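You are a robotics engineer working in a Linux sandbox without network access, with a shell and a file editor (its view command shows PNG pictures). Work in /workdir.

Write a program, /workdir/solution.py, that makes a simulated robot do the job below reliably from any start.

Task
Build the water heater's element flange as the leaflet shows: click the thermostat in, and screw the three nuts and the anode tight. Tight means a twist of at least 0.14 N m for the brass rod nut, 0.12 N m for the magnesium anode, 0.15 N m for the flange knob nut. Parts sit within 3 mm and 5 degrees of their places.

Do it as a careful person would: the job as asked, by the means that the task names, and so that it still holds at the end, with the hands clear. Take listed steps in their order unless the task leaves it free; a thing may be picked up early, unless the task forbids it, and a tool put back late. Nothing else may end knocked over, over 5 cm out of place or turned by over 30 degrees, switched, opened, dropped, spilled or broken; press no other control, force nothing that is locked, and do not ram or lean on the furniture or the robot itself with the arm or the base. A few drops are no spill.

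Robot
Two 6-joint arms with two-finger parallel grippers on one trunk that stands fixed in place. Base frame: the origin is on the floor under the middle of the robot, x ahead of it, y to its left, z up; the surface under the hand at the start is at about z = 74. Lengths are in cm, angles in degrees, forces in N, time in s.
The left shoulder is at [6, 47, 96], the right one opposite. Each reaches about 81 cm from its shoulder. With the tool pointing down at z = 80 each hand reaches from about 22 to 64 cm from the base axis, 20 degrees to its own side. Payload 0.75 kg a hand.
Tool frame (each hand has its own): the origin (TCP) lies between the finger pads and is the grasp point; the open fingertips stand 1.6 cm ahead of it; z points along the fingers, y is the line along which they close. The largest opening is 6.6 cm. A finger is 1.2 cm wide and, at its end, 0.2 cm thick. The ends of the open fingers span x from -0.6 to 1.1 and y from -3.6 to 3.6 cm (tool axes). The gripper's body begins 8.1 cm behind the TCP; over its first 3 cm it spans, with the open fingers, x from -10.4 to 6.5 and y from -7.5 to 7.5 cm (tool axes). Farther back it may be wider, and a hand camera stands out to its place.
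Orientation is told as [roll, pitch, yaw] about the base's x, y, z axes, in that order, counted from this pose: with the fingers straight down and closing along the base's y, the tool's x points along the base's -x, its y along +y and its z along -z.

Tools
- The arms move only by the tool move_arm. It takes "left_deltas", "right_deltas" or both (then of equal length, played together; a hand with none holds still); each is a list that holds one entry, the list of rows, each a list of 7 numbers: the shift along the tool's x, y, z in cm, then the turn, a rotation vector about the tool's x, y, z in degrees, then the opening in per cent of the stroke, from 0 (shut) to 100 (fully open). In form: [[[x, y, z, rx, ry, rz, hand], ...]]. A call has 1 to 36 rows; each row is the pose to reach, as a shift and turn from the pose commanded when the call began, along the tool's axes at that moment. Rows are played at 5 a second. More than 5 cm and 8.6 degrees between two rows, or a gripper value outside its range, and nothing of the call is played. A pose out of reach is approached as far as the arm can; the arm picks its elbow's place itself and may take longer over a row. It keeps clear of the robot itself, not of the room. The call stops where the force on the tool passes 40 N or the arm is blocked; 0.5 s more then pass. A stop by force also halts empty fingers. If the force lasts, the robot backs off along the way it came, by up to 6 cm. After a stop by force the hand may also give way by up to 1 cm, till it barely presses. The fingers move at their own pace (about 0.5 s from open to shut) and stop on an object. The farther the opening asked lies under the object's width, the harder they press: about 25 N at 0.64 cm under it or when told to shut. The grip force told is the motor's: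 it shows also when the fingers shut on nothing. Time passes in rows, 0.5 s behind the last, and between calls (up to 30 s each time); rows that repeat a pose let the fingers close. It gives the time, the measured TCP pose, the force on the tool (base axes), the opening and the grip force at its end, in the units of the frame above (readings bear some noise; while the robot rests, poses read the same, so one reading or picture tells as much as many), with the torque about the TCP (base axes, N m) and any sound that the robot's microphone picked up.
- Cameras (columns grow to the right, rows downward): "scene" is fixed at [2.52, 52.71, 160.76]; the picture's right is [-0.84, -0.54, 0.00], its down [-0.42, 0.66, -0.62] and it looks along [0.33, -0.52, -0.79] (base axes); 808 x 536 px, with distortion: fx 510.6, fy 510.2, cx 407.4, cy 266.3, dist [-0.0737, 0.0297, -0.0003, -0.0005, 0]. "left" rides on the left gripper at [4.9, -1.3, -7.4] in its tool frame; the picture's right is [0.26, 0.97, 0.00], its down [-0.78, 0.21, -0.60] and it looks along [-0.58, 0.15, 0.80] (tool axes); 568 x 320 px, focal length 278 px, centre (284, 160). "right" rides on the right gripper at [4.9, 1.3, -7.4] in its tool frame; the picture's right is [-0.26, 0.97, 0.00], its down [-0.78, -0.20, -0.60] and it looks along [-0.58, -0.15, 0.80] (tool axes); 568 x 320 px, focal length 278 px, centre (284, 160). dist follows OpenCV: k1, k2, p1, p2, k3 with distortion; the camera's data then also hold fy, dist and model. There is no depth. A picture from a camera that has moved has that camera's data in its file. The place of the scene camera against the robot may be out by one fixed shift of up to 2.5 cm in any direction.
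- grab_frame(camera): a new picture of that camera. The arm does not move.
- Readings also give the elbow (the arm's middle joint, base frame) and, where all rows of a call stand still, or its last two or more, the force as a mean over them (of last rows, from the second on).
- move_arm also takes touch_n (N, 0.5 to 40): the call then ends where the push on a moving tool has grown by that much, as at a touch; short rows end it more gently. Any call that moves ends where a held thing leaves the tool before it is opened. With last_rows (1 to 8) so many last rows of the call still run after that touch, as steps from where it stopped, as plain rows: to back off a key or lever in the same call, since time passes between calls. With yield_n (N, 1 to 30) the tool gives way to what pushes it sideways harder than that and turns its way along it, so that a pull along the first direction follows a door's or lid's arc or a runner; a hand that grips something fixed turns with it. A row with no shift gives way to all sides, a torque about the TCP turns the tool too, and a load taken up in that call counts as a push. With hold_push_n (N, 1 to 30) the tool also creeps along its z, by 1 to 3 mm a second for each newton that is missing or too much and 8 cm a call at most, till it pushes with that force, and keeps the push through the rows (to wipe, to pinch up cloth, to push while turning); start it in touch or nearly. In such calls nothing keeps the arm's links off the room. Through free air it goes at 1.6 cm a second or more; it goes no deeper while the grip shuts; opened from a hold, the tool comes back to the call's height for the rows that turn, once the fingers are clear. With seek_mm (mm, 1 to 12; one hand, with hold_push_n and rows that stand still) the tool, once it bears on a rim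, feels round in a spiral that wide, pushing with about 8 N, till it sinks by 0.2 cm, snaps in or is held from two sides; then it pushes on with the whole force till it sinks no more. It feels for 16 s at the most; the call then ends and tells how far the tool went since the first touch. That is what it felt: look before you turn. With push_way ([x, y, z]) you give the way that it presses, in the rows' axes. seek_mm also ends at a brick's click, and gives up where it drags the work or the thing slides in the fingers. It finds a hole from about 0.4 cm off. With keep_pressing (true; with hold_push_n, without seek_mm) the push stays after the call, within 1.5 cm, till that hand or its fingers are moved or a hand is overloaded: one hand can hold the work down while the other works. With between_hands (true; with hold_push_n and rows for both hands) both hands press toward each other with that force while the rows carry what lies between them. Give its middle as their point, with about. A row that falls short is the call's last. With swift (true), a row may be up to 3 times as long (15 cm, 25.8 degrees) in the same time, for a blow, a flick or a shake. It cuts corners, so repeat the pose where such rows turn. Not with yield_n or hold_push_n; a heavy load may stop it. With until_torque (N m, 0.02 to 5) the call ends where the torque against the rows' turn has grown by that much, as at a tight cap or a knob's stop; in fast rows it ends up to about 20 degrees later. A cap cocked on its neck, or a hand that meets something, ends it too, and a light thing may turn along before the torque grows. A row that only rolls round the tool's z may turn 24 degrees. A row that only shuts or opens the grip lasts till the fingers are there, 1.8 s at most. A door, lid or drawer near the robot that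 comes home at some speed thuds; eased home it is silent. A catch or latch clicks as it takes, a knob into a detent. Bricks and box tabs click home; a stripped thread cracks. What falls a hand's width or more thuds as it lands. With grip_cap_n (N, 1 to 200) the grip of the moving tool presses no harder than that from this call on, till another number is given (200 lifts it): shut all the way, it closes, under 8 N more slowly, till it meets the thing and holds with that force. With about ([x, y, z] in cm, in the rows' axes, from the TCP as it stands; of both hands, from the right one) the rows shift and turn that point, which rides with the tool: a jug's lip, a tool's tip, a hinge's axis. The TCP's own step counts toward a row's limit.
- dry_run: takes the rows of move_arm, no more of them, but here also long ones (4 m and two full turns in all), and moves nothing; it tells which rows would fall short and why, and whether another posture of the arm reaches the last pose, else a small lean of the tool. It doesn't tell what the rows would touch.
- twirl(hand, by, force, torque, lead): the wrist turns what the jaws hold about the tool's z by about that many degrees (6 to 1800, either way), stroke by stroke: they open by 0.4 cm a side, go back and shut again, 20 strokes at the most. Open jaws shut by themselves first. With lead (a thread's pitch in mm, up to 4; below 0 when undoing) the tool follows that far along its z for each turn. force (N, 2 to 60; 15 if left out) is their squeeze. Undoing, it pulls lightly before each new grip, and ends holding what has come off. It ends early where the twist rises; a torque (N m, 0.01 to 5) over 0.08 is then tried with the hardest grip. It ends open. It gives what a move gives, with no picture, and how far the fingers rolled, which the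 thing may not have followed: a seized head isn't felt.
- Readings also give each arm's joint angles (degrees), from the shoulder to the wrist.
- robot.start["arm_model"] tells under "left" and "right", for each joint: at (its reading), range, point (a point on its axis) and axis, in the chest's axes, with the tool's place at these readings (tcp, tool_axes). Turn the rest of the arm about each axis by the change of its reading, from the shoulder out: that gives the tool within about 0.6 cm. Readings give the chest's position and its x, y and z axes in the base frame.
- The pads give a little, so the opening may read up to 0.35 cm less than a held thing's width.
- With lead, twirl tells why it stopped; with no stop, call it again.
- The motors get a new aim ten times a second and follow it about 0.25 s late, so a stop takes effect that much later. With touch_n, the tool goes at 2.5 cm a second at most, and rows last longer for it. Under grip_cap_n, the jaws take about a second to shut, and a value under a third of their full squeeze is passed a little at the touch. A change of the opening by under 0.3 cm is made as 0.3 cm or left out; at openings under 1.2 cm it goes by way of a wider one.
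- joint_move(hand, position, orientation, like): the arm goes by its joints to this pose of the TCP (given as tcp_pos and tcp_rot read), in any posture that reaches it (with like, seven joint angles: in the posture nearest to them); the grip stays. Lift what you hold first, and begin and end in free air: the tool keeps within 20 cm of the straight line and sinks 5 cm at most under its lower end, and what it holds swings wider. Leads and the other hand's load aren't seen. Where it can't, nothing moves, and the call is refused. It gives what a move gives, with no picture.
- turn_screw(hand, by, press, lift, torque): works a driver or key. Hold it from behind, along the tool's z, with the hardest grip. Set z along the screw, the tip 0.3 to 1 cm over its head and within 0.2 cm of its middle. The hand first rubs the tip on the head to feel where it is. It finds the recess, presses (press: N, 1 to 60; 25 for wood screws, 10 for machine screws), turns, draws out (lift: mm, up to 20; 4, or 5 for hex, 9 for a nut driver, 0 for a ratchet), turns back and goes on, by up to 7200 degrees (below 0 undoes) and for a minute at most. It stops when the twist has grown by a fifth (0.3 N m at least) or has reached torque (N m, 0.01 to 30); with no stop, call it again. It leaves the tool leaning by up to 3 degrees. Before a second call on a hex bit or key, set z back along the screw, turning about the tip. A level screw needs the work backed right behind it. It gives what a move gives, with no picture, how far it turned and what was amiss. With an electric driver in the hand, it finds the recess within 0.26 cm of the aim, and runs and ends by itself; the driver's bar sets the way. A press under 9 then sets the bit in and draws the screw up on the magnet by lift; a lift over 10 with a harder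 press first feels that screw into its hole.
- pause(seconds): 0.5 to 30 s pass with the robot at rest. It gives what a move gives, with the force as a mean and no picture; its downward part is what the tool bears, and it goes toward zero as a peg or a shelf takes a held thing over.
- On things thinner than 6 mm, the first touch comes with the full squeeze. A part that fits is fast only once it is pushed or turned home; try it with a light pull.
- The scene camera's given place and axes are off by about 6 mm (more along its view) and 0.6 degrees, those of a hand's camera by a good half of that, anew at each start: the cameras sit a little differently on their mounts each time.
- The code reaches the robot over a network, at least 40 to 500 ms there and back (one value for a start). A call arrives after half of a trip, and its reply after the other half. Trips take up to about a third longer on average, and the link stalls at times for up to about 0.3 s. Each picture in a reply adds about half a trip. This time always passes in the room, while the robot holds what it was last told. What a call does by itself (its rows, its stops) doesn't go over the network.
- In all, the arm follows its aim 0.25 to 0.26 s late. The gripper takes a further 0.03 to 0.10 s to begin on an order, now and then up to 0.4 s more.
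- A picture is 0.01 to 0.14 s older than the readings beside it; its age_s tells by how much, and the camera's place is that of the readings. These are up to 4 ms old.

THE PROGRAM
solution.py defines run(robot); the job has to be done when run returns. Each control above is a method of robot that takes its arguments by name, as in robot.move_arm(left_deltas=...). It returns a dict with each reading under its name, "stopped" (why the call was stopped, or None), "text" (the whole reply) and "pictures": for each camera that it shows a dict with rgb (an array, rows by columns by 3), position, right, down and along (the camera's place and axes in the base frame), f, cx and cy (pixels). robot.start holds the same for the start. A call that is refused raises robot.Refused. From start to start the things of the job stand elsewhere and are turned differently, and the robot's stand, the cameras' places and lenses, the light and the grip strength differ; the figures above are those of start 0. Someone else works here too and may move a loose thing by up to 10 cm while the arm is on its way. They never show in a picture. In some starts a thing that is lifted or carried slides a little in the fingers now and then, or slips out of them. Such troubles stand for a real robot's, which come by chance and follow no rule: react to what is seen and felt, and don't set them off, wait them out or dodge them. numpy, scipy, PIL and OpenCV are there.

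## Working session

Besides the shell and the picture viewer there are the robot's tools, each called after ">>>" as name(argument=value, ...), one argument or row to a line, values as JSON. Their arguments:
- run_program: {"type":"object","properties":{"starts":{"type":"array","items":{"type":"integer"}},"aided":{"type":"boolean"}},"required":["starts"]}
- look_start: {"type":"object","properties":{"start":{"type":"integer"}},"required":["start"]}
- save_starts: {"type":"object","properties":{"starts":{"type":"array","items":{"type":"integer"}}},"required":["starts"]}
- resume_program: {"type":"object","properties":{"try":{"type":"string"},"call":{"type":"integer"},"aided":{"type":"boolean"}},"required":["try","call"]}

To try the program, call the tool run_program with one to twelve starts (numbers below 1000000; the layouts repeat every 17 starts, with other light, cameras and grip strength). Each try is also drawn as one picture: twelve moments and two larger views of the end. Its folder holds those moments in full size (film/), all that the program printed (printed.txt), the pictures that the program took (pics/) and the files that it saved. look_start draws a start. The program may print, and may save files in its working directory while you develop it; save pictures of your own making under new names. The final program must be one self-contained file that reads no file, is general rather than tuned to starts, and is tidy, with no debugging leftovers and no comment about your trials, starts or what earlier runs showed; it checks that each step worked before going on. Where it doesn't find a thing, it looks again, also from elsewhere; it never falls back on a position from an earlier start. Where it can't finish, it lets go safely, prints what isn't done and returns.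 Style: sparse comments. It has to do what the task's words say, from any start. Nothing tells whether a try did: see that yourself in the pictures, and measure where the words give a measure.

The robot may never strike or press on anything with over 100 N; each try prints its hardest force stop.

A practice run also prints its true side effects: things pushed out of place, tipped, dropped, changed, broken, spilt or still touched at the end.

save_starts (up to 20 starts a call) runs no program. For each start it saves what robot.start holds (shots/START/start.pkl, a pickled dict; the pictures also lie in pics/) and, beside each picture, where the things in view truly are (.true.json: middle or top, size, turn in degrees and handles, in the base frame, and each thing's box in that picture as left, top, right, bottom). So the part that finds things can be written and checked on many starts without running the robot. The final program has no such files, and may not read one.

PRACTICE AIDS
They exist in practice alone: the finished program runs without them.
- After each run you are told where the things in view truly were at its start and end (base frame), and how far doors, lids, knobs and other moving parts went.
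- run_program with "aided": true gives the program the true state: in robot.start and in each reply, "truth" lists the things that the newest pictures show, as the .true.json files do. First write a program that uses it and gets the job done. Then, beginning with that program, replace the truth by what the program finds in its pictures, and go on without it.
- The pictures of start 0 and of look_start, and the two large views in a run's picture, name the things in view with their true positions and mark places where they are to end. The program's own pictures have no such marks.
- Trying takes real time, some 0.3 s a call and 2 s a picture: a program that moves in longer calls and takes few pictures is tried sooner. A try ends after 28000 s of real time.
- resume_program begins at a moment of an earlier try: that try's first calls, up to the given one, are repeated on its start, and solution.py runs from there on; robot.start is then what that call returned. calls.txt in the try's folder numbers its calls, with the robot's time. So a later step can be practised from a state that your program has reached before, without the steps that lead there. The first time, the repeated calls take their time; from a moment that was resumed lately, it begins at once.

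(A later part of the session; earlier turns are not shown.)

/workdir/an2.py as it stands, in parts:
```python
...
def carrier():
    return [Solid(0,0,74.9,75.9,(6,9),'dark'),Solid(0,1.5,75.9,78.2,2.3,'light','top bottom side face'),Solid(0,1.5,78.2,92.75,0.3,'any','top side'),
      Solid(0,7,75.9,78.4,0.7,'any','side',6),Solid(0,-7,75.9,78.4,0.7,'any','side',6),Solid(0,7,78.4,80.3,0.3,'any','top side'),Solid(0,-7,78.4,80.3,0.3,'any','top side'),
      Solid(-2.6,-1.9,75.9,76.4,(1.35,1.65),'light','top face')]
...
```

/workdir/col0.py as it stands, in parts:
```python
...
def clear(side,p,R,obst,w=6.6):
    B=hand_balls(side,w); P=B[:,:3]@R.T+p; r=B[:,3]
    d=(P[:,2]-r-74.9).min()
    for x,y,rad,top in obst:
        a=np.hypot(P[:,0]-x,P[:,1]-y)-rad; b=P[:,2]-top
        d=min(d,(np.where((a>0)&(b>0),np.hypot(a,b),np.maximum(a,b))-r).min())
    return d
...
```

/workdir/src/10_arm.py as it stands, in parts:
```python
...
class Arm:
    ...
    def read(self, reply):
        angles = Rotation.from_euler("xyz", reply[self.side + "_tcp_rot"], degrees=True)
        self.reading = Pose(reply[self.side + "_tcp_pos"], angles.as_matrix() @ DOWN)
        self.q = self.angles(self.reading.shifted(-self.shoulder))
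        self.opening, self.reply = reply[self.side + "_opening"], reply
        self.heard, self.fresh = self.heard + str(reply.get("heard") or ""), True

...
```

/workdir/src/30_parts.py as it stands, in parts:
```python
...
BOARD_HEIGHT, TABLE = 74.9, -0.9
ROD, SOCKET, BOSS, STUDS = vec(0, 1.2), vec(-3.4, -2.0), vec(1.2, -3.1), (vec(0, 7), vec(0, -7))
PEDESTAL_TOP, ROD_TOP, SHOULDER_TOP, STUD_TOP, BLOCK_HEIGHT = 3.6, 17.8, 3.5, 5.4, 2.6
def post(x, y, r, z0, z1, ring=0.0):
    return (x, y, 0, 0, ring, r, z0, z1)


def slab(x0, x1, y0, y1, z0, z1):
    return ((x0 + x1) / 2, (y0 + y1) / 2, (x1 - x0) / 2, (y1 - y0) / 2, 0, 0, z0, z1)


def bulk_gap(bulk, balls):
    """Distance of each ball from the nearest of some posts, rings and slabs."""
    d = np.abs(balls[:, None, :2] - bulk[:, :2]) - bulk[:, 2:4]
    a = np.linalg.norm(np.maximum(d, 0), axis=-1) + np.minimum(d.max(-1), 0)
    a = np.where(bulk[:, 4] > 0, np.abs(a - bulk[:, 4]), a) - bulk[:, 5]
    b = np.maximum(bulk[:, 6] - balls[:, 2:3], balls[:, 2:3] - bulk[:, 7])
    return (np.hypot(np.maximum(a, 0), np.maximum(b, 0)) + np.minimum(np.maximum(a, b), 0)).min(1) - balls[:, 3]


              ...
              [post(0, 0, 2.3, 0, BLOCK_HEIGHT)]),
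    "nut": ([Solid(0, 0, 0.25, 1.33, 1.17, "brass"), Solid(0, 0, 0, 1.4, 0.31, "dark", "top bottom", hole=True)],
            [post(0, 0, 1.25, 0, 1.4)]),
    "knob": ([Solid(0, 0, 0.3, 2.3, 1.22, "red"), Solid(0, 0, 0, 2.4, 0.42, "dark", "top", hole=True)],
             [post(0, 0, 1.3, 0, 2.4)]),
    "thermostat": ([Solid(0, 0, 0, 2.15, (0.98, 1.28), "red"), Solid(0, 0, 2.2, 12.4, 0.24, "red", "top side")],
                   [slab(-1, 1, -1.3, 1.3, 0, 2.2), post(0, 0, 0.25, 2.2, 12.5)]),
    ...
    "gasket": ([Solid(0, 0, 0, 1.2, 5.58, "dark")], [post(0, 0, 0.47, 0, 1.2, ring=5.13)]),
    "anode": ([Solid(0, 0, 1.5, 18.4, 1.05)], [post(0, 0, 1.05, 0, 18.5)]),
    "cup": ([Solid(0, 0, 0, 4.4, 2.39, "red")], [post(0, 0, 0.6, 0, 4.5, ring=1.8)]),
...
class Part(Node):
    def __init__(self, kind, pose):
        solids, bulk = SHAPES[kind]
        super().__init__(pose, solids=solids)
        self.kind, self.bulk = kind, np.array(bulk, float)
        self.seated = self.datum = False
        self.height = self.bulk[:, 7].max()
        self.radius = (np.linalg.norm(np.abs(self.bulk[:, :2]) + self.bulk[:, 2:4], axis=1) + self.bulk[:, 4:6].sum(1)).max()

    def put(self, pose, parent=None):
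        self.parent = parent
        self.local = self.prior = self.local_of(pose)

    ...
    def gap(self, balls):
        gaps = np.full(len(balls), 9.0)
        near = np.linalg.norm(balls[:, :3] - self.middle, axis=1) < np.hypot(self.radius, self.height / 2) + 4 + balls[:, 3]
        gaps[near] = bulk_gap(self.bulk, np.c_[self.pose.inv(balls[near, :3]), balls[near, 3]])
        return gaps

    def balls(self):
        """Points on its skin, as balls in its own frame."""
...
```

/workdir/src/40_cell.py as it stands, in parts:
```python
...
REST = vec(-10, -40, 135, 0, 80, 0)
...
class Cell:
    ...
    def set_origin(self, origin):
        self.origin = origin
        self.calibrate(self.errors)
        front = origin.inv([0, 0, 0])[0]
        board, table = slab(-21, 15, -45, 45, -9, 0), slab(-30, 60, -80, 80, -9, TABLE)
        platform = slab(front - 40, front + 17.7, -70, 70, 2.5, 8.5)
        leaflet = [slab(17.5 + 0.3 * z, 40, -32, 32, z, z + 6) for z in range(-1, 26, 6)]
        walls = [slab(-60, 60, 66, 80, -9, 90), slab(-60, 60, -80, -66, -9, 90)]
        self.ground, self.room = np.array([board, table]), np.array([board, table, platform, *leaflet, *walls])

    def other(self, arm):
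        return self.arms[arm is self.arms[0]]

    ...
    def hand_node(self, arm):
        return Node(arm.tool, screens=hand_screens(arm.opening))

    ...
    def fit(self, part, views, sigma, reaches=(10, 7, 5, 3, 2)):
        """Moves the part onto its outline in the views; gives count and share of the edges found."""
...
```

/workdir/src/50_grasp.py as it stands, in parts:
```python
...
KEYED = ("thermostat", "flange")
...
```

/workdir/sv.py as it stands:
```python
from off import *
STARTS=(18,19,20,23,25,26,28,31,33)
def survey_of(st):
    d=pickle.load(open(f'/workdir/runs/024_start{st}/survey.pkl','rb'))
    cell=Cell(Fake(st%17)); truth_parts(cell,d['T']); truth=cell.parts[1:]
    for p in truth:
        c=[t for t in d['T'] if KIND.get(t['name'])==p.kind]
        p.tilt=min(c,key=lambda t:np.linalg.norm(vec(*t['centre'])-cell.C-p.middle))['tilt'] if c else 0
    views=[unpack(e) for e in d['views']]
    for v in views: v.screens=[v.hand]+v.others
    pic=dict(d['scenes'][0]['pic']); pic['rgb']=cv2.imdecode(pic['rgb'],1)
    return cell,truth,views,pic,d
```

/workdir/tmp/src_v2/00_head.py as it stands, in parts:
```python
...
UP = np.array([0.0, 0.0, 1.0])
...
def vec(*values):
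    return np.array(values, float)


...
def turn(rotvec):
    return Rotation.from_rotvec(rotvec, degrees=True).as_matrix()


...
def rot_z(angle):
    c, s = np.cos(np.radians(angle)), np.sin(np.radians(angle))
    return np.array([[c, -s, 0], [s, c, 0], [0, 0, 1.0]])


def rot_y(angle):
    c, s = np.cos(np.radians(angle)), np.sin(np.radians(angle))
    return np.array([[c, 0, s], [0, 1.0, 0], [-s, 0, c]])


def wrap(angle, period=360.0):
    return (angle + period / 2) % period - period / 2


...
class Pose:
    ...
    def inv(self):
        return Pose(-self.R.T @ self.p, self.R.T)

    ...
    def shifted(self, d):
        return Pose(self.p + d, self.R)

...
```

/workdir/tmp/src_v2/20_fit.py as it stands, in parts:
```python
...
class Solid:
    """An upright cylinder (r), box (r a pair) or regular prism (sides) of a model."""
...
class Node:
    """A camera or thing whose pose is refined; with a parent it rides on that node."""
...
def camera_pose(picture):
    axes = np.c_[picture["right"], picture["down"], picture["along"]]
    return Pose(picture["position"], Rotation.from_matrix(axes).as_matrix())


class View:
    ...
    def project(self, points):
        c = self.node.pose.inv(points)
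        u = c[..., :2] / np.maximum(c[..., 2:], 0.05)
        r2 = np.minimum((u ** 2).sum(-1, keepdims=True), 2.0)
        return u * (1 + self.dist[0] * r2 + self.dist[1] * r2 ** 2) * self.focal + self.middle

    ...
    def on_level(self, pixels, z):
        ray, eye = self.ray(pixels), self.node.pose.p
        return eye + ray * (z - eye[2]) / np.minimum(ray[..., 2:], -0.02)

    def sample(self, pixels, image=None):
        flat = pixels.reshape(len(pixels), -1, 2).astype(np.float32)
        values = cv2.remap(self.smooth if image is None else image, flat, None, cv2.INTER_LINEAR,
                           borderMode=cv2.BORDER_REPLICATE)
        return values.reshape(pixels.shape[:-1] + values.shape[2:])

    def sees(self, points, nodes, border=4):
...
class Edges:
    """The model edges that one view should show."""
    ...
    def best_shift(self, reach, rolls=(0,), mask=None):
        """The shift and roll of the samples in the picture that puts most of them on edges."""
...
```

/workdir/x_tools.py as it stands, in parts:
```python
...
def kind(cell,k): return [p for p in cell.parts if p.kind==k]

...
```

View /workdir/tmp/a.png

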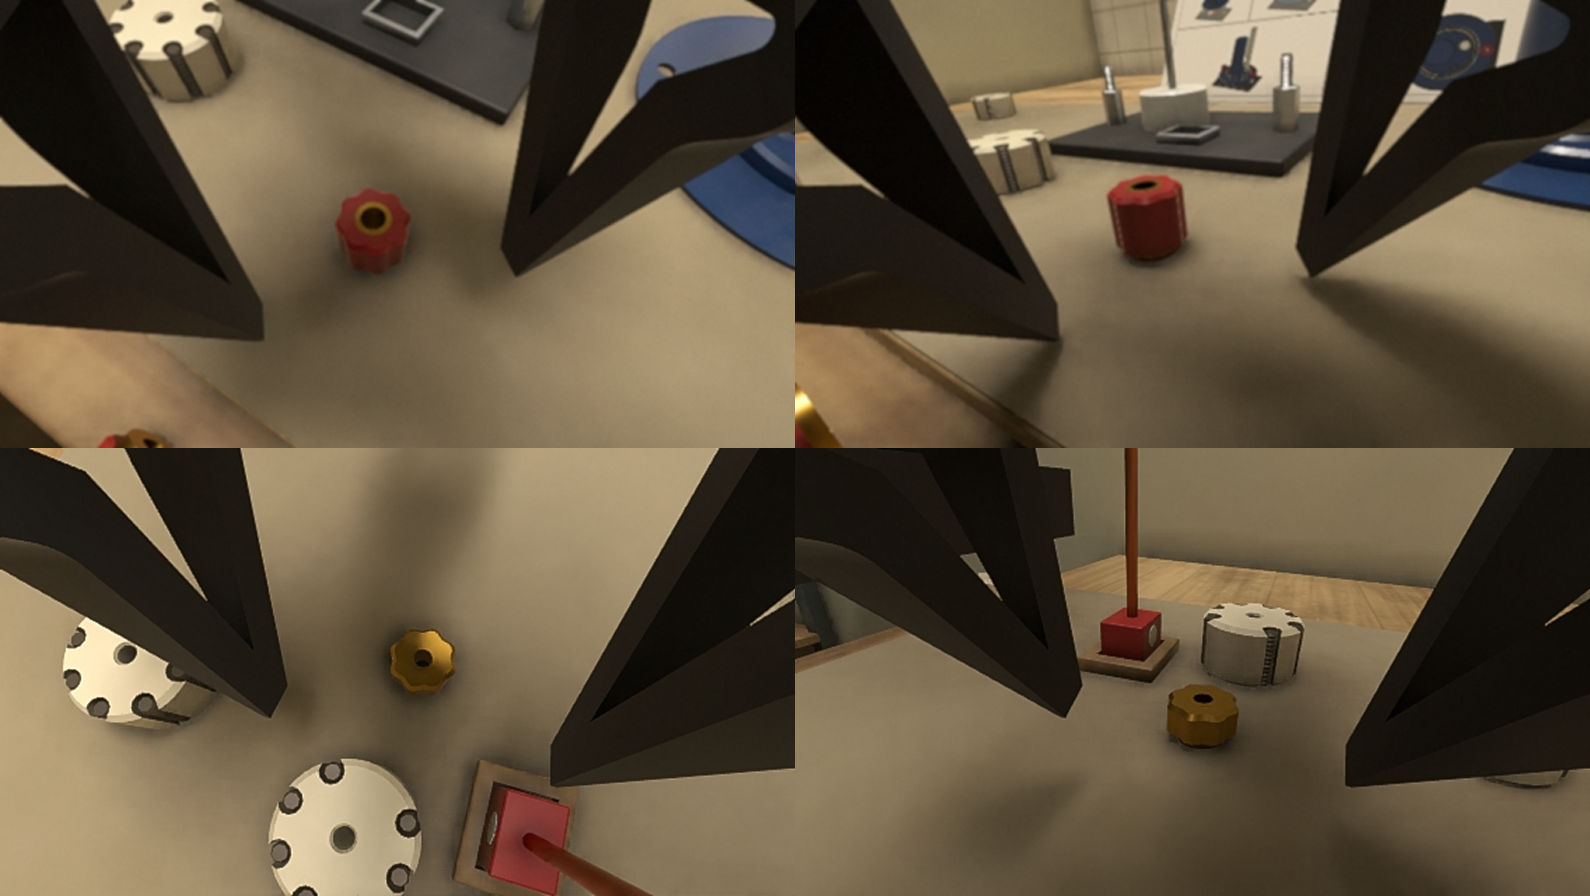

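View /workdir/tmp/b.png

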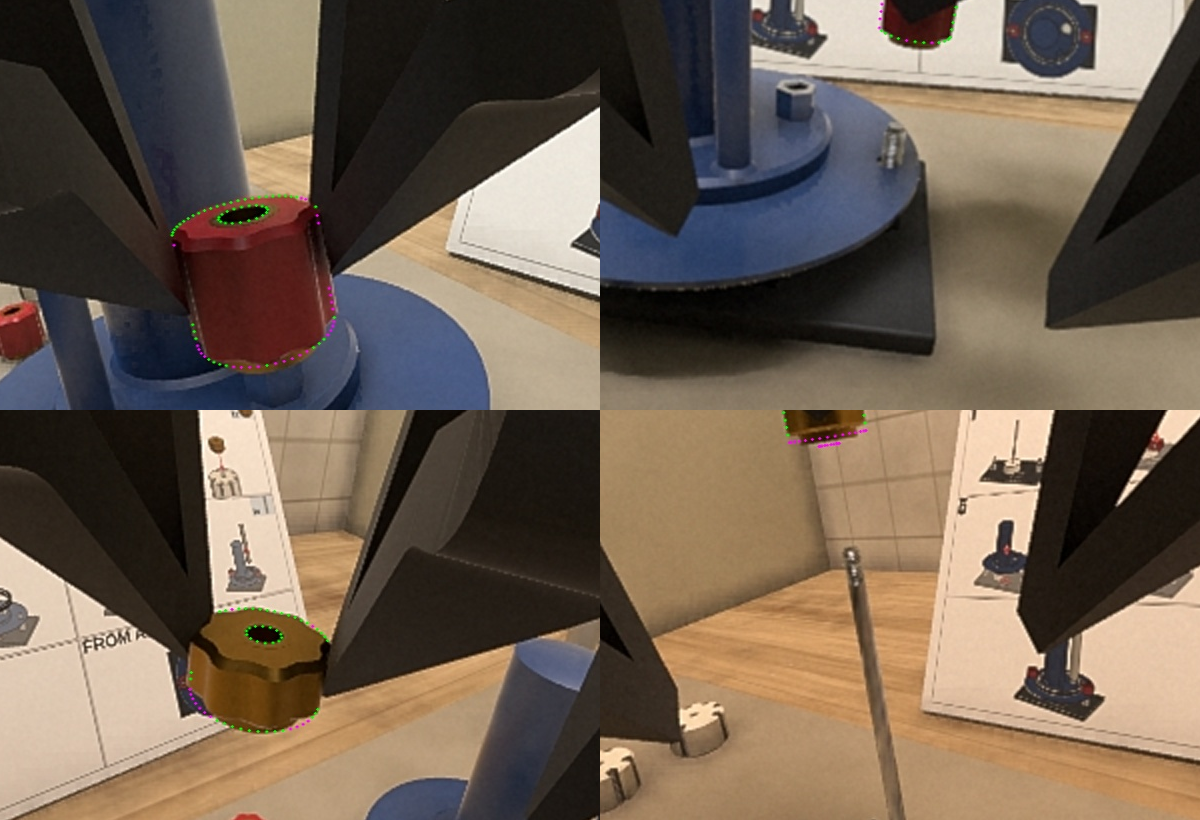

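```bash
cd /workdir && cp -r src tmp/src_v3 && cat > src/45_find.py <<'E'


# ---------------------------------------------------------------- finding the parts

# For each kind: its colour, and the height and radii of the disc or ring in which that colour shows.
LOOKS = {"flange": ("blue", 0.3, 0, 8.1), "anode": ("wood", 2.8, 0, 2.2), "thermostat": ("red", 1.5, 0, 1.2),
         "gasket": ("dark", 0.8, 4.7, 5.6), "block": ("light", 2.5, 0.5, 2.0), "knob": ("red", 1.3, 0, 1.25),
         "nut": ("brass", 0.8, 0, 1.2)}
HOLDERS = {"anode": "cup", "thermostat": "tray"}
MESH = 0.4
GRID = np.stack(np.meshgrid(np.arange(-32, 28, MESH), np.arange(-60, 60, MESH), [0.0]), -1)[:, :, 0]


def ramp(values, zero, one):
    return np.clip((values - zero) / (one - zero), 0, 1)


def ground_at(points):
    return np.where((np.abs(points[..., :2] - BOARD[:2]) < BOARD[2:4]).all(-1), 0.0, TABLE)


def colours(view, seen):
    """How well each pixel has each of the parts' colours, judged against the board's."""
    logs = np.log(cv2.GaussianBlur(view.rgb.astype(np.float32), (0, 0), 0.6) + 8)
    board = view.sample(view.project(GRID), logs)[seen & (ground_at(GRID) == 0)]
    r, light, b = np.moveaxis(logs - np.median(board, 0), -1, 0)
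    red, blue = r - light, b - light
    return {"red": ramp(red, 0.28, 0.45) * ramp(blue, -0.45, -0.3), "brass": ramp(blue, -0.3, -0.45) * ramp(red, 0.55, 0.4),
            "blue": ramp(blue - red, 0.35, 0.5), "dark": ramp(light, -0.45, -0.7) * ramp(red, 0.3, 0.15),
            "wood": ramp(red - blue, 0.1, 0.22) * ramp(light, -0.05, -0.3) * ramp(red - blue, 0.75, 0.55),
            "light": np.clip(light, -0.3, 0.6) * 3 + np.clip(blue - red, -0.3, 0.2) * 2}


def contrast(view, colour, level, seen, inside, around):
    """For each place on the grid, how much more of the colour there is inside a stencil than around it."""
    plan = view.sample(view.project(GRID + (ground_at(GRID) + level)[..., None] * UP), colour) * seen
    means, covers = [], []
    for stencil in (inside, around):
        weights = (stencil / stencil.sum()).astype(np.float32)
        covers.append(cv2.filter2D(seen.astype(np.float32), -1, weights))
        means.append(cv2.filter2D(plan, -1, weights) / np.maximum(covers[-1], 0.3))
    return (means[0] - means[1]) * (np.minimum(*covers) > 0.5)


def stencil_grid(reach):
    steps = np.arange(-int(reach / MESH), int(reach / MESH) + 1) * MESH
    return np.meshgrid(steps, steps)


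def spots(view, colour, seen, level, r0, r1):
    """Places where a disc or ring of the colour stands out, the plainest first."""
    r = np.hypot(*stencil_grid(r1 + 1.7))
    score = contrast(view, colour, level, seen, (r >= r0) & (r <= r1), (r < r0 - 0.5) | (np.abs(r - r1 - 1.1) < 0.6))
    peaks = (score > 0.25) & (score == cv2.dilate(score, np.ones((int(2 * r1 / MESH) | 1,) * 2)))
    return GRID[peaks][np.argsort(-score[peaks])][:10]


def resting(part, place, R):
    """The pose in which the part rests on the board or the table with its middle over a place."""
    pose = Pose(place - R @ [0, 0, part.height / 2], R)
    skin = pose(part.balls()[:, :3])
    return pose.shifted((ground_at(skin) - skin[:, 2]).max() * UP)


def attitudes(part, place, fallen):
    """Poses in which the part may be found: upright, leaning off the board's edge, or fallen over."""
    turns = [rot_z(yaw) for yaw in {"flange": range(0, 360, 15), "thermostat": range(-90, 90, 15)}.get(part.kind, [0])]
    beyond = np.abs(place[:2] - BOARD[:2]) - BOARD[2:4]
    if part.kind in ("block", "gasket") and abs(beyond.max()) < part.radius:
        outward = np.sign(place - [*BOARD[:2], 0]) * np.eye(3)[beyond.argmax()]
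        turns += [turn(np.cross(UP, outward) * lean) for lean in vec(0.6, 1, 1.4) * np.degrees(-0.8 * TABLE / part.radius)]
    if fallen and part.kind in ("block", "knob", "nut"):
        turns += [rot_z(yaw) @ rot_y(90) for yaw in range(0, 180 if part.kind == "block" else 360, 15)]
        turns += [rot_y(180)] * (part.kind != "block")
    return [resting(part, place, R) for R in turns]


def locate(cell, part, views, poses, spread):
    """Puts the part at the best of these poses, each shifted by up to spread; gives the share of its edges found."""
    view, others, starts, ends = views[0], [other for other in cell.parts if other is not part], [], []
    for pose in poses:
        part.put(pose)
        edges, middle = Edges(view, [part], others, 5.0), part.middle
        shift, _, score = edges.best_shift(max(3, spread * view.focal[0] / np.linalg.norm(middle - view.node.pose.p)))
        starts.append((score, pose.shifted(view.on_level(view.project(middle) + shift, middle[2]) - middle)))
    for _, pose in sorted(starts, key=lambda start: -start[0])[:5]:
        part.put(pose)
        leaning = 2 < pose.lean < 60
        hits, share = cell.fit(part, views, [0.3, 0.3, 0.25, 4, 4, 1] if leaning else [0.3, 0.3, 0.08, 0.5, 0.5, 7], (5, 3, 2, 2))
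        ends.append((share * hits / (hits + 4), part.pose))
    part.trust, pose = max(ends, key=lambda end: end[0] + 0.03 * (end[1].lean < 2))
    part.put(pose)
    return part.trust


def take_stock(cell, view):
    """Enters the loose parts that a view shows, and strikes out those that are plainly gone."""
    fixed = [part for part in cell.parts if part.seated]
    seen = view.sees((GRID + UP).reshape(-1, 3), view.screens + fixed + [cell.platform]).reshape(GRID.shape[:2])
    if (seen & (ground_at(GRID) == 0)).sum() < 300:
        return
    maps, known, found = colours(view, seen), cell.loose(), []
    cell.parts = [part for part in cell.parts if part not in known]
    for kind, (colour, *disc) in LOOKS.items():
        for place in spots(view, maps[colour], seen, *disc):
            part = Part(kind, Pose(place))
            if not any(part.clashes(other) for other in cell.parts):
                locate(cell, part, [view], attitudes(part, place, kind != "block"), 0.6 + 0.1 * part.radius)
                part.distance = np.linalg.norm(part.middle - view.node.pose.p)
                LOG.append((part, place))
                if part.trust > 0.5:
                    found.append(part)
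                    cell.parts.append(part)
    cell.parts = [part for part in cell.parts if part not in found] + known
    return found


def find_carrier(cell, view):
    """The carrier's pose as the scene camera sees it, or None."""
    seen = view.sees(GRID.reshape(-1, 3), view.screens + [cell.platform]).reshape(GRID.shape[:2])
    maps, (x, y), best = colours(view, seen), stencil_grid(13), (0, None)
    r = np.hypot(x - ROD[0], y - ROD[1])
    pedestal = np.clip(contrast(view, maps["light"], PEDESTAL_TOP, seen, r < 2.2, np.abs(r - 4) < 0.6), 0, 1)
    for yaw in range(-20, 21, 5):
        u, v, _ = np.moveaxis(np.stack([x, y, 0 * x], -1) @ rot_z(yaw), -1, 0)
        beyond = np.maximum(np.abs(u) - 6, np.abs(v) - 9)
        score = pedestal * contrast(view, maps["dark"], 0.6, seen, (beyond < 0) & (r > 3), (beyond > 0.4) & (beyond < 2))
        if score.max() > best[0]:
            best = (score.max(), Pose(GRID.reshape(-1, 3)[score.argmax()], rot_z(yaw)))
    carrier, cell.parts = Part("carrier", Pose()), []
    found = best[1] and locate(cell, carrier, [view], [best[1]], 1.0) > 0.35
    cell.parts = [cell.carrier]
    LOG.append((carrier, best[0]))
    return Pose(carrier.pose.p * [1, 1, 0], rot_z(carrier.pose.yaw)) if found else None
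LOG=[]
E
python - <<'E'
import re
p='/workdir/src/30_parts.py'; s=open(p).read()
s=s.replace('''def bulk_gap(bulk, balls):''','''BOARD = vec(*slab(-21, 15, -45, 45, -9, 0))


def bulk_gap(bulk, balls):''')
s=s.replace('''    "nut": ([Solid(0, 0, 0.25, 1.33, 1.17, "brass"), Solid(''','''    "nut": ([Solid(0, 0, 0.35, 1.33, 1.17, "brass"), Solid(0, 0, 0, 0.35, 0.85, "brass", "bottom side"),
             Solid(''')
s=s.replace('''    "knob": ([Solid(0, 0, 0.3, 2.3, 1.22, "red"), Solid(0, 0, 0, 2.4, 0.42, "dark", "top", hole=True)],''','''    "knob": ([Solid(0, 0, 0.3, 2.3, 1.22, "red"), Solid(0, 0, 0, 0.3, 1.0, "brass", "bottom side"),
              Solid(0, 0, 0, 2.4, 0.42, "dark", "top bottom", hole=True)],''')
s=s.replace('''"anode": ([Solid(0, 0, 1.5, 18.4, 1.05)], [post(0, 0, 1.05, 0, 18.5)]),''','''"anode": ([Solid(0, 0, 1.0, 18.4, 1.05)], [post(0, 0, 1.05, 0, 18.5)]),''')
s=s.replace('''        self.seated = self.datum = False
''','''        self.seated = self.datum = False
        self.trust, self.distance = 0.0, np.inf  # how well and from how far it was last seen
''')
s+='''
    def clashes(self, other):
        core = np.c_[self.balls()[:, :3] * [0.6, 0.6, 1], self.balls()[:, 3]]
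        return other.gap(np.c_[self.pose(core[:, :3]), core[:, 3]]).min() < -0.1
'''
open(p,'w').write(s)
p='/workdir/src/40_cell.py'; s=open(p).read()
s=s.replace('''        board, table = slab(-21, 15, -45, 45, -9, 0), slab(-30, 60, -80, 80, -9, TABLE)
''','''        table = slab(-30, 60, -80, 80, -9, TABLE)
''')
s=s.replace('''        self.ground, self.room = np.array([board, table]), np.array([board, table, platform, *leaflet, *walls])
''','''        self.room = np.array([BOARD, table, platform, *leaflet, *walls])
        self.platform = Node(Pose(), solids=[Solid(*platform[:2], *platform[6:], platform[2:4])])

    def loose(self, kind=None):
        return [part for part in self.parts if not part.seated and not part.parent and kind in (None, part.kind)]
''')
open(p,'w').write(s)
E
cat > an23.py <<'E'
from sv import *
import sys
for st in STARTS:
    cell,truth,views,pic,d=survey_of(st); C=cell.C; cell.parts=[cell.carrier]
    for a in cell.arms: a.aim=a.q=REST
    t0=time.time(); O=Pose([48,0,BOARD_HEIGHT]); cell.set_origin(O)
    v=View(pic,Node(O.inv@camera_pose(pic))); v.screens=[cell.hand_node(a) for a in cell.arms]
    LOG.clear(); p=find_carrier(cell,v)
    print(st,'carrier',None if p is None else ((O@p).p-C,round(p.yaw,1)),'%.2f %.2f'%(LOG[-1][0].trust,LOG[-1][1]),'%.1fs'%(time.time()-t0))
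    O=O@p; cell.set_origin(O); v.node.local=O.inv@camera_pose(pic); v.screens=[cell.hand_node(a) for a in cell.arms]
    for k,w in enumerate([v]+views):
        if k==1: cell.set_origin(Pose(C))
        LOG.clear(); t0=time.time(); take_stock(cell,w); good=[];bad=[]
        for part,place in LOG:
            m=[t for t in truth if t.kind==part.kind and np.linalg.norm((t.middle-part.middle)[:2])<2.5]
            if m: good.append('%s%d/%.1f%s'%(part.kind[0],100*part.trust,np.linalg.norm((m[0].middle-part.middle)[:2]),('L%d:%d'%(part.pose.lean,m[0].tilt) if part.pose.lean>3 or m[0].tilt>3 else '')+('y%d'%wrap(part.pose.yaw-m[0].pose.yaw) if part.kind in KEYED else '')))
            elif part.trust>0.35: bad.append('%s%d(%d,%d)'%(part.kind[0],100*part.trust,*part.middle[:2]))
        if k==0 or len(sys.argv)>1: print('  ',k,' '.join(good),'| BAD',' '.join(bad),'%.0fs'%(time.time()-t0))
        if len(sys.argv)==1: break
E
python an23.py
```

```text
18 carrier (array([-0.1 , -1.16,  0.  ]), np.float64(-0.5)) 0.79 0.60 0.5s
   0 f73/0.3y-2 a53/1.7 t54/0.3y0 g88/0.3 b54/0.3 b66/0.3 b71/0.2 b66/0.2 b59/0.2L24:24 k73/0.6 k73/0.2 n79/0.1 | BAD a35(-8,34) k58(-9,34) 4s
19 carrier (array([-0.02, -0.86,  0.  ]), np.float64(0.2)) 0.87 0.68 0.5s
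   0 f79/0.1y0 a55/1.8 t65/0.1y15 g89/0.1L9:9 b74/0.1 b75/0.2 b68/0.1 b70/0.1 b68/0.1 k79/0.1L179:0 k76/0.1L179:0 n78/0.1 | BAD f35(27,-3) f36(27,-3) f35(27,-3) a35(-10,33) b35(28,-3) k43(-9,34) 7s
20 carrier (array([ 0.83, -1.97,  0.  ]), np.float64(-0.9)) 0.85 0.74 0.4s
   0 f73/0.3y0 a56/1.3 t65/0.4y-13 g87/0.4L8:8 b75/0.6L10:16 b67/0.4 b72/0.5 b70/0.4 b66/0.4 k67/0.6 k81/0.1 n82/0.2 | BAD a37(-9,34) k59(-9,34) 7s
23 carrier (array([0.42, 1.49, 0.  ]), np.float64(0.5)) 0.89 0.73 0.4s
   0 f77/0.4y0 a58/2.3 t75/0.6y14 g79/0.8 b74/0.4 b83/0.2 b64/0.6 b69/0.5 b57/0.5 k82/0.4 k26/0.3L90:90 n81/0.3 | BAD a36(-10,32) b37(27,-14) k54(-8,34) 4s
25 carrier (array([ 0.42, -2.35,  0.  ]), np.float64(-0.2)) 0.89 0.76 0.5s
   0 f76/0.6y0 t61/0.9y0 g88/1.0 b73/0.9 b78/1.1 b68/0.3 b79/0.5 b67/1.1 k65/0.9L90:90 k82/0.5 n74/0.4 | BAD a38(-9,35) k51(-9,34) 4s
26 carrier (array([ 2.67, -1.96,  0.  ]), np.float64(-0.6)) 0.80 0.69 0.4s
   0 f76/0.1y0 a60/2.2 t59/0.1y0 g87/0.5 b63/0.1 b61/0.2 b62/0.2 b66/0.2 b73/0.2 k81/0.2 k74/0.2 n81/0.1 | BAD a35(-24,-39) a36(-24,-30) g42(-5,46) k49(-8,33) 4s
28 carrier (array([ 0.96, -2.52,  0.  ]), np.float64(0.1)) 0.85 0.66 0.4s
   0 f77/0.1y0 a39/2.0 t60/0.1y0 g88/0.3 b55/0.2 b58/0.2 b63/0.2 b68/0.1 b77/0.1 k81/0.1 k75/0.2 n54/0.2L89:90 | BAD a35(-8,34) a42(-23,-40) k55(-9,33) 8s
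31 carrier (array([ 0.83, -3.08,  0.  ]), np.float64(-1.5)) 0.86 0.74 0.4s
   0 f71/0.6y2 a53/1.5 t63/0.9y0 g89/0.5 b72/0.3 b65/0.9 b63/0.6 b68/0.8 b66/0.7L25:19 k42/0.5L89:90 k81/0.3 n69/0.4 | BAD a35(-27,29) a35(-26,-2) k39(-9,34) 3s
33 carrier (array([ 0.55, -0.07,  0.  ]), np.float64(0.0)) 0.92 0.81 0.4s
   0 f73/0.4y1 t73/0.6y13 g87/0.3L6:9 b67/0.5L10:15 b60/0.5 b61/0.6 b72/0.2 b67/0.4 k82/0.3 k82/0.5 n81/0.4 | BAD a51(5,-33) k61(-9,34) 5s
```

```bash
cd /workdir && for s in 0 13; do echo == $s; grep -A60 "plan flange" runs/026_start$s/printed.txt | cut -c1-170 | head -64; done
```

```text
== 0
 354 plan flange 0.83 right 0 75 0.00
 359 pre (81.20 0.98) err [ 0.05 -0.06 -0.12] yaw -0.0/0.0 lean 0.3/0
 363 shut 5.31 [ 0.08 -0.02 -0.04 -0.03 -0.24 -0.07]
 365 held (129.74 0.85) err [-0.   -0.07 -0.17] yaw -0.9/0.0 lean 0.2/0
 379 over (214.49 0.59) err [-0.02 -0.07 -0.1 ] yaw -1.0/0.0 lean 0.9/1 [-0.2   0.42 18.4   0.65  0.56 -1.03]
 389 align (274.71 0.68) err [-0.02 -0.1  -0.11] yaw -0.4/1.0 lean 1.5/1 [ 0.15 -0.25 15.1  -1.12  0.94 -0.38]
 398 align (260.72 0.65) err [ 0.05 -0.09 -0.03] yaw -0.1/1.0 lean 1.3/1 [-0.12  0.05 15.67 -0.48  1.25 -0.07]
 404 check (283.73 0.67) err [ 0.01 -0.05 -0.11] yaw -0.0/1.0 lean 0.7/1 [-0.18 -0.14 10.79  0.07  0.66 -0.04]
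 404 stage (277.35 0.65) err [ 0.02 -0.06 -0.14] yaw -0.0/1.0 lean 0.7/1 [-0.18 -0.15 10.76  0.07  0.67 -0.03]
 407 lower [ 0.04  0.04  8.41  0.39 -0.08 -0.06] 5.31 F[-0.4, 0.8, -4.2] M[0.08, 0.17, -0.14] []
 407 stage (310.03 0.71) err [ 0.05 -0.01 -0.07] yaw 0.1/1.0 lean 0.6/1 [ 0.08  0.07  8.43  0.58 -0.2   0.06]
 411 lower [-0.11 -0.11  2.42 -0.11  0.4  -0.06] 5.31 F[-0.8, -4.5, -4.5] M[0.14, 0.13, 0.08] []
 411 stage (307.08 0.73) err [-0.   -0.01 -0.07] yaw -0.0/1.0 lean 0.5/1 [-0.05 -0.16  2.34 -0.32  0.33 -0.  ]
 413 lower [ 0.01  0.    0.74  0.16  0.21 -0.3 ] 5.31 F[-0.3, 1.3, -4.2] M[0.01, 0.09, -0.14] []
 413 stage (320.55 0.79) err [-0.05 -0.02 -0.12] yaw -0.3/1.0 lean 0.4/1 [ 0.03  0.04  0.78  0.39  0.16 -0.25]
 415 lower [ 0.14  0.04 -0.11 -0.21 -0.52  0.1 ] 5.31 F[-0.9, -2.1, -1.2] M[-0.12, 0.2, -0.32] []
 415 check (325.20 0.80) err [ 0.03 -0.04 -0.15] yaw 0.1/1.0 lean 0.2/0 [ 0.02  0.05 -0.05 -0.11  0.1   0.11]
 420 flange (319.65 0.87) err [-0.01 -0.04 -0.16] yaw 0.4/1.0 lean 0.3/0 [0.01 0.03 3.44]
== 13
  60 plan flange 0.71 right 30 50 30.00
  66 pre (66.69 0.69) err [ 0.06 -0.06 -0.  ] yaw 98.0/98.0 lean 0.1/0
  71 shut 5.31 [ 0.03 -0.04 -0.16 -0.15 -0.21  0.18]
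  73 held (101.91 0.65) err [-0.11  0.16  0.25] yaw 98.0/98.0 lean 2.0/1
  82 over (188.33 0.55) err [ 0.15 -0.03  0.1 ] yaw -2.5/-13.0 lean 4.1/4 [ 0.51  0.9  18.72  3.92 -1.12 -2.47]
  92 align (260.05 0.66) err [0.01 0.01 0.12] yaw -4.5/-10.0 lean 3.1/3 [ 0.24 -0.01 14.63  0.68 -3.07 -4.46]
 102 align (277.27 0.70) err [-0.   -0.03  0.12] yaw -2.3/-6.0 lean 3.1/3 [ 0.3   0.11 15.03  1.08 -2.92 -2.34]
 109 align (267.85 0.68) err [ 0.03 -0.03  0.11] yaw -1.7/-4.0 lean 3.4/3 [ 0.33  0.22 15.22  1.88 -2.89 -1.71]
 119 align (275.41 0.70) err [-0.03 -0.03  0.12] yaw -1.7/-3.0 lean 4.0/4 [ 0.35  0.05 15.44  2.08 -3.46 -1.73]
 124 check (308.11 0.73) err [-0.06 -0.03  0.14] yaw -0.9/-3.0 lean 4.6/4 [ 0.47  0.42 12.16  2.61 -3.84 -0.92]
 124 stage (305.37 0.73) err [-0.05 -0.04  0.12] yaw -0.6/-3.0 lean 4.6/4 [ 0.48  0.41 12.14  2.54 -3.88 -0.62]
 128 lower [ 0.3  -0.13  8.58  0.24 -0.1  -0.54] 5.15 F[0.1, 0.2, -4.0] M[-0.05, 0.2, -0.04] []
 128 stage (289.74 0.68) err [ 0.04  0.02 -0.12] yaw -1.1/-3.0 lean 1.6/1 [ 0.64  0.    8.38  0.65 -1.46 -1.13]
 131 lower [ 0.24 -0.17  2.9   0.06 -0.24 -0.45] 5.15 F[-0.2, 0.0, -3.9] M[-0.02, 0.13, -0.04] []
 131 stage (304.49 0.74) err [-0.05 -0.03 -0.17] yaw -2.3/-3.0 lean 1.3/1 [ 0.41 -0.06  2.84  0.56 -1.12 -2.28]
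 133 lower [ 0.57  0.33  1.67  0.93 -0.67  0.02] 5.15 F[0.7, 0.3, 5.6] M[-0.05, 0.39, 0.17] []
 135 lower [ 0.41  0.08  1.19  0.59 -0.21  1.87] 5.15 F[0.5, 1.5, -3.5] M[0.07, 0.11, -0.03] []
 135 stage (297.07 0.74) err [ 0.03 -0.01 -0.11] yaw 1.8/1.0 lean 1.5/2 [ 0.03 -0.15  1.19 -0.25  1.48  1.81]
 137 lower [ 0.11  0.13  0.    0.05 -0.34  0.31] 5.15 F[-0.6, -2.6, 0.6] M[-0.24, 0.31, 0.08] []
 137 check (310.03 0.77) err [-0.05 -0.01 -0.13] yaw 0.8/-1.0 lean 0.2/0 [ 0.03  0.06 -0.03 -0.2   0.13  0.84]
 143 flange (310.16 0.83) err [ 0.01 -0.02 -0.14] yaw 0.3/-1.0 lean 0.3/0 [0.03 0.04 3.46]
 143 plan knob 0.89 right 100 42 80.00
 153 pre (52.60 0.72) err [-0.14  0.11  0.01] yaw 22.0/22.0 lean 0.0/0
 158 shut 2.41 [ 0.09 -0.    0.02  0.13 -0.26  0.04]
 160 held (54.04 0.69) err [-0.13  0.19  0.06] yaw 22.2/21.0 lean 0.3/0
 171 over (67.75 0.63) err [ 0.02 -0.05 -0.06] yaw -20.0/-21.0 lean 1.1/0 [ 0.04 -0.24  3.74  0.77 -0.75 -0.01]
 178 align (70.60 0.65) err [ 0.04 -0.06 -0.07] yaw -20.0/-21.0 lean 0.6/1 [ 0.05 -0.06  1.23  0.06 -0.59  0.04]
 180 plain [ 0.   -0.11 -0.11  0.12 -0.67  0.02] 2.41 F[0.8, 0.8, 1.3] M[-0.04, 0.09, 0.14] []
 181 check (75.39 0.69) err [ 0.01 -0.09 -0.06] yaw -20.0/-22.0 lean 1.5/0 [ 0.04 -0.07 -0.16  0.95 -1.14  0.04]
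 187 strokes right 130 70 34
 192 turns (79.04 0.77) err [ 0.01 -0.01 -0.1 ] yaw 0.0/-22.0 lean 0.0/0 [ 0.01 -7.01  4.6 ] (225.90 0.75) [-0.01  0.04  0.1 ] [0.02 0.06 0.18]
 221 turns (28.39 0.28) err [ 0.09 -0.02  0.52] yaw -0.0/156.0 lean 0.0/0 [-0.01 -7.02  4.52] (196.72 0.78) [-0.    0.01 -0.12] [ 0.    0.03 -0.06]
 251 turns (12.65 0.12) err [0.14 0.   0.7 ] yaw -0.0/234.0 lean 0.1/0 [-0.06 -7.    4.6 ] (77.13 0.29) [-0.2  -0.19 -0.14] [ 0.    0.03 -0.06]
 281 turns (29.79 0.27) err [ 0.   -0.01  0.71] yaw 0.0/232.0 lean 0.1/0 [-0.1  -7.01  4.61] (137.59 0.62) [ 0.26  0.66 -0.04] [ 0.05 -0.5  -0.22]
 310 turns (18.23 0.18) err [0.14 0.   0.67] yaw 0.0/232.0 lean 0.0/0 [-0.06 -7.    4.57] (66.01 0.25) [ 0.   -0.4   0.14] [ 0.05 -0.5  -0.22]
 339 turns (14.51 0.14) err [ 0.07 -0.    0.84] yaw -0.0/234.0 lean 0.0/0 [-0.03 -7.    4.74] (62.62 0.25) [ 0.17 -0.1  -0.18] [ 0.05 -0.5  -0.22]
 369 turns (14.83 0.14) err [ 0.03 -0.01  0.94] yaw -0.0/235.0 lean 0.0/0 [ 0.03 -7.01  4.84] (90.14 0.36) [-0.19  0.05  0.  ] [ 0.05 -0.5  -0.22]
 398 turns (8.44 0.08) err [-0.08 -0.    0.98] yaw -0.0/235.0 lean 0.0/0 [ 0.02 -7.    4.88] (79.88 0.33) [0.12 0.02 0.14] [ 0.05 -0.5  -0.22]
 428 turns (9.30 0.09) err [-0.01 -0.    0.9 ] yaw -0.0/235.0 lean 0.0/0 [-0.01 -7.    4.8 ] (92.86 0.39) [-0.2   0.06  0.11] [ 0.05 -0.5  -0.22]
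 457 turns (9.68 0.09) err [-0.1 -0.   0.8] yaw 0.0/235.0 lean 0.0/0 [ 0.  -7.   4.7] (93.97 0.37) [-0.15 -0.03  0.  ] [ 0.05 -0.5  -0.22]
```

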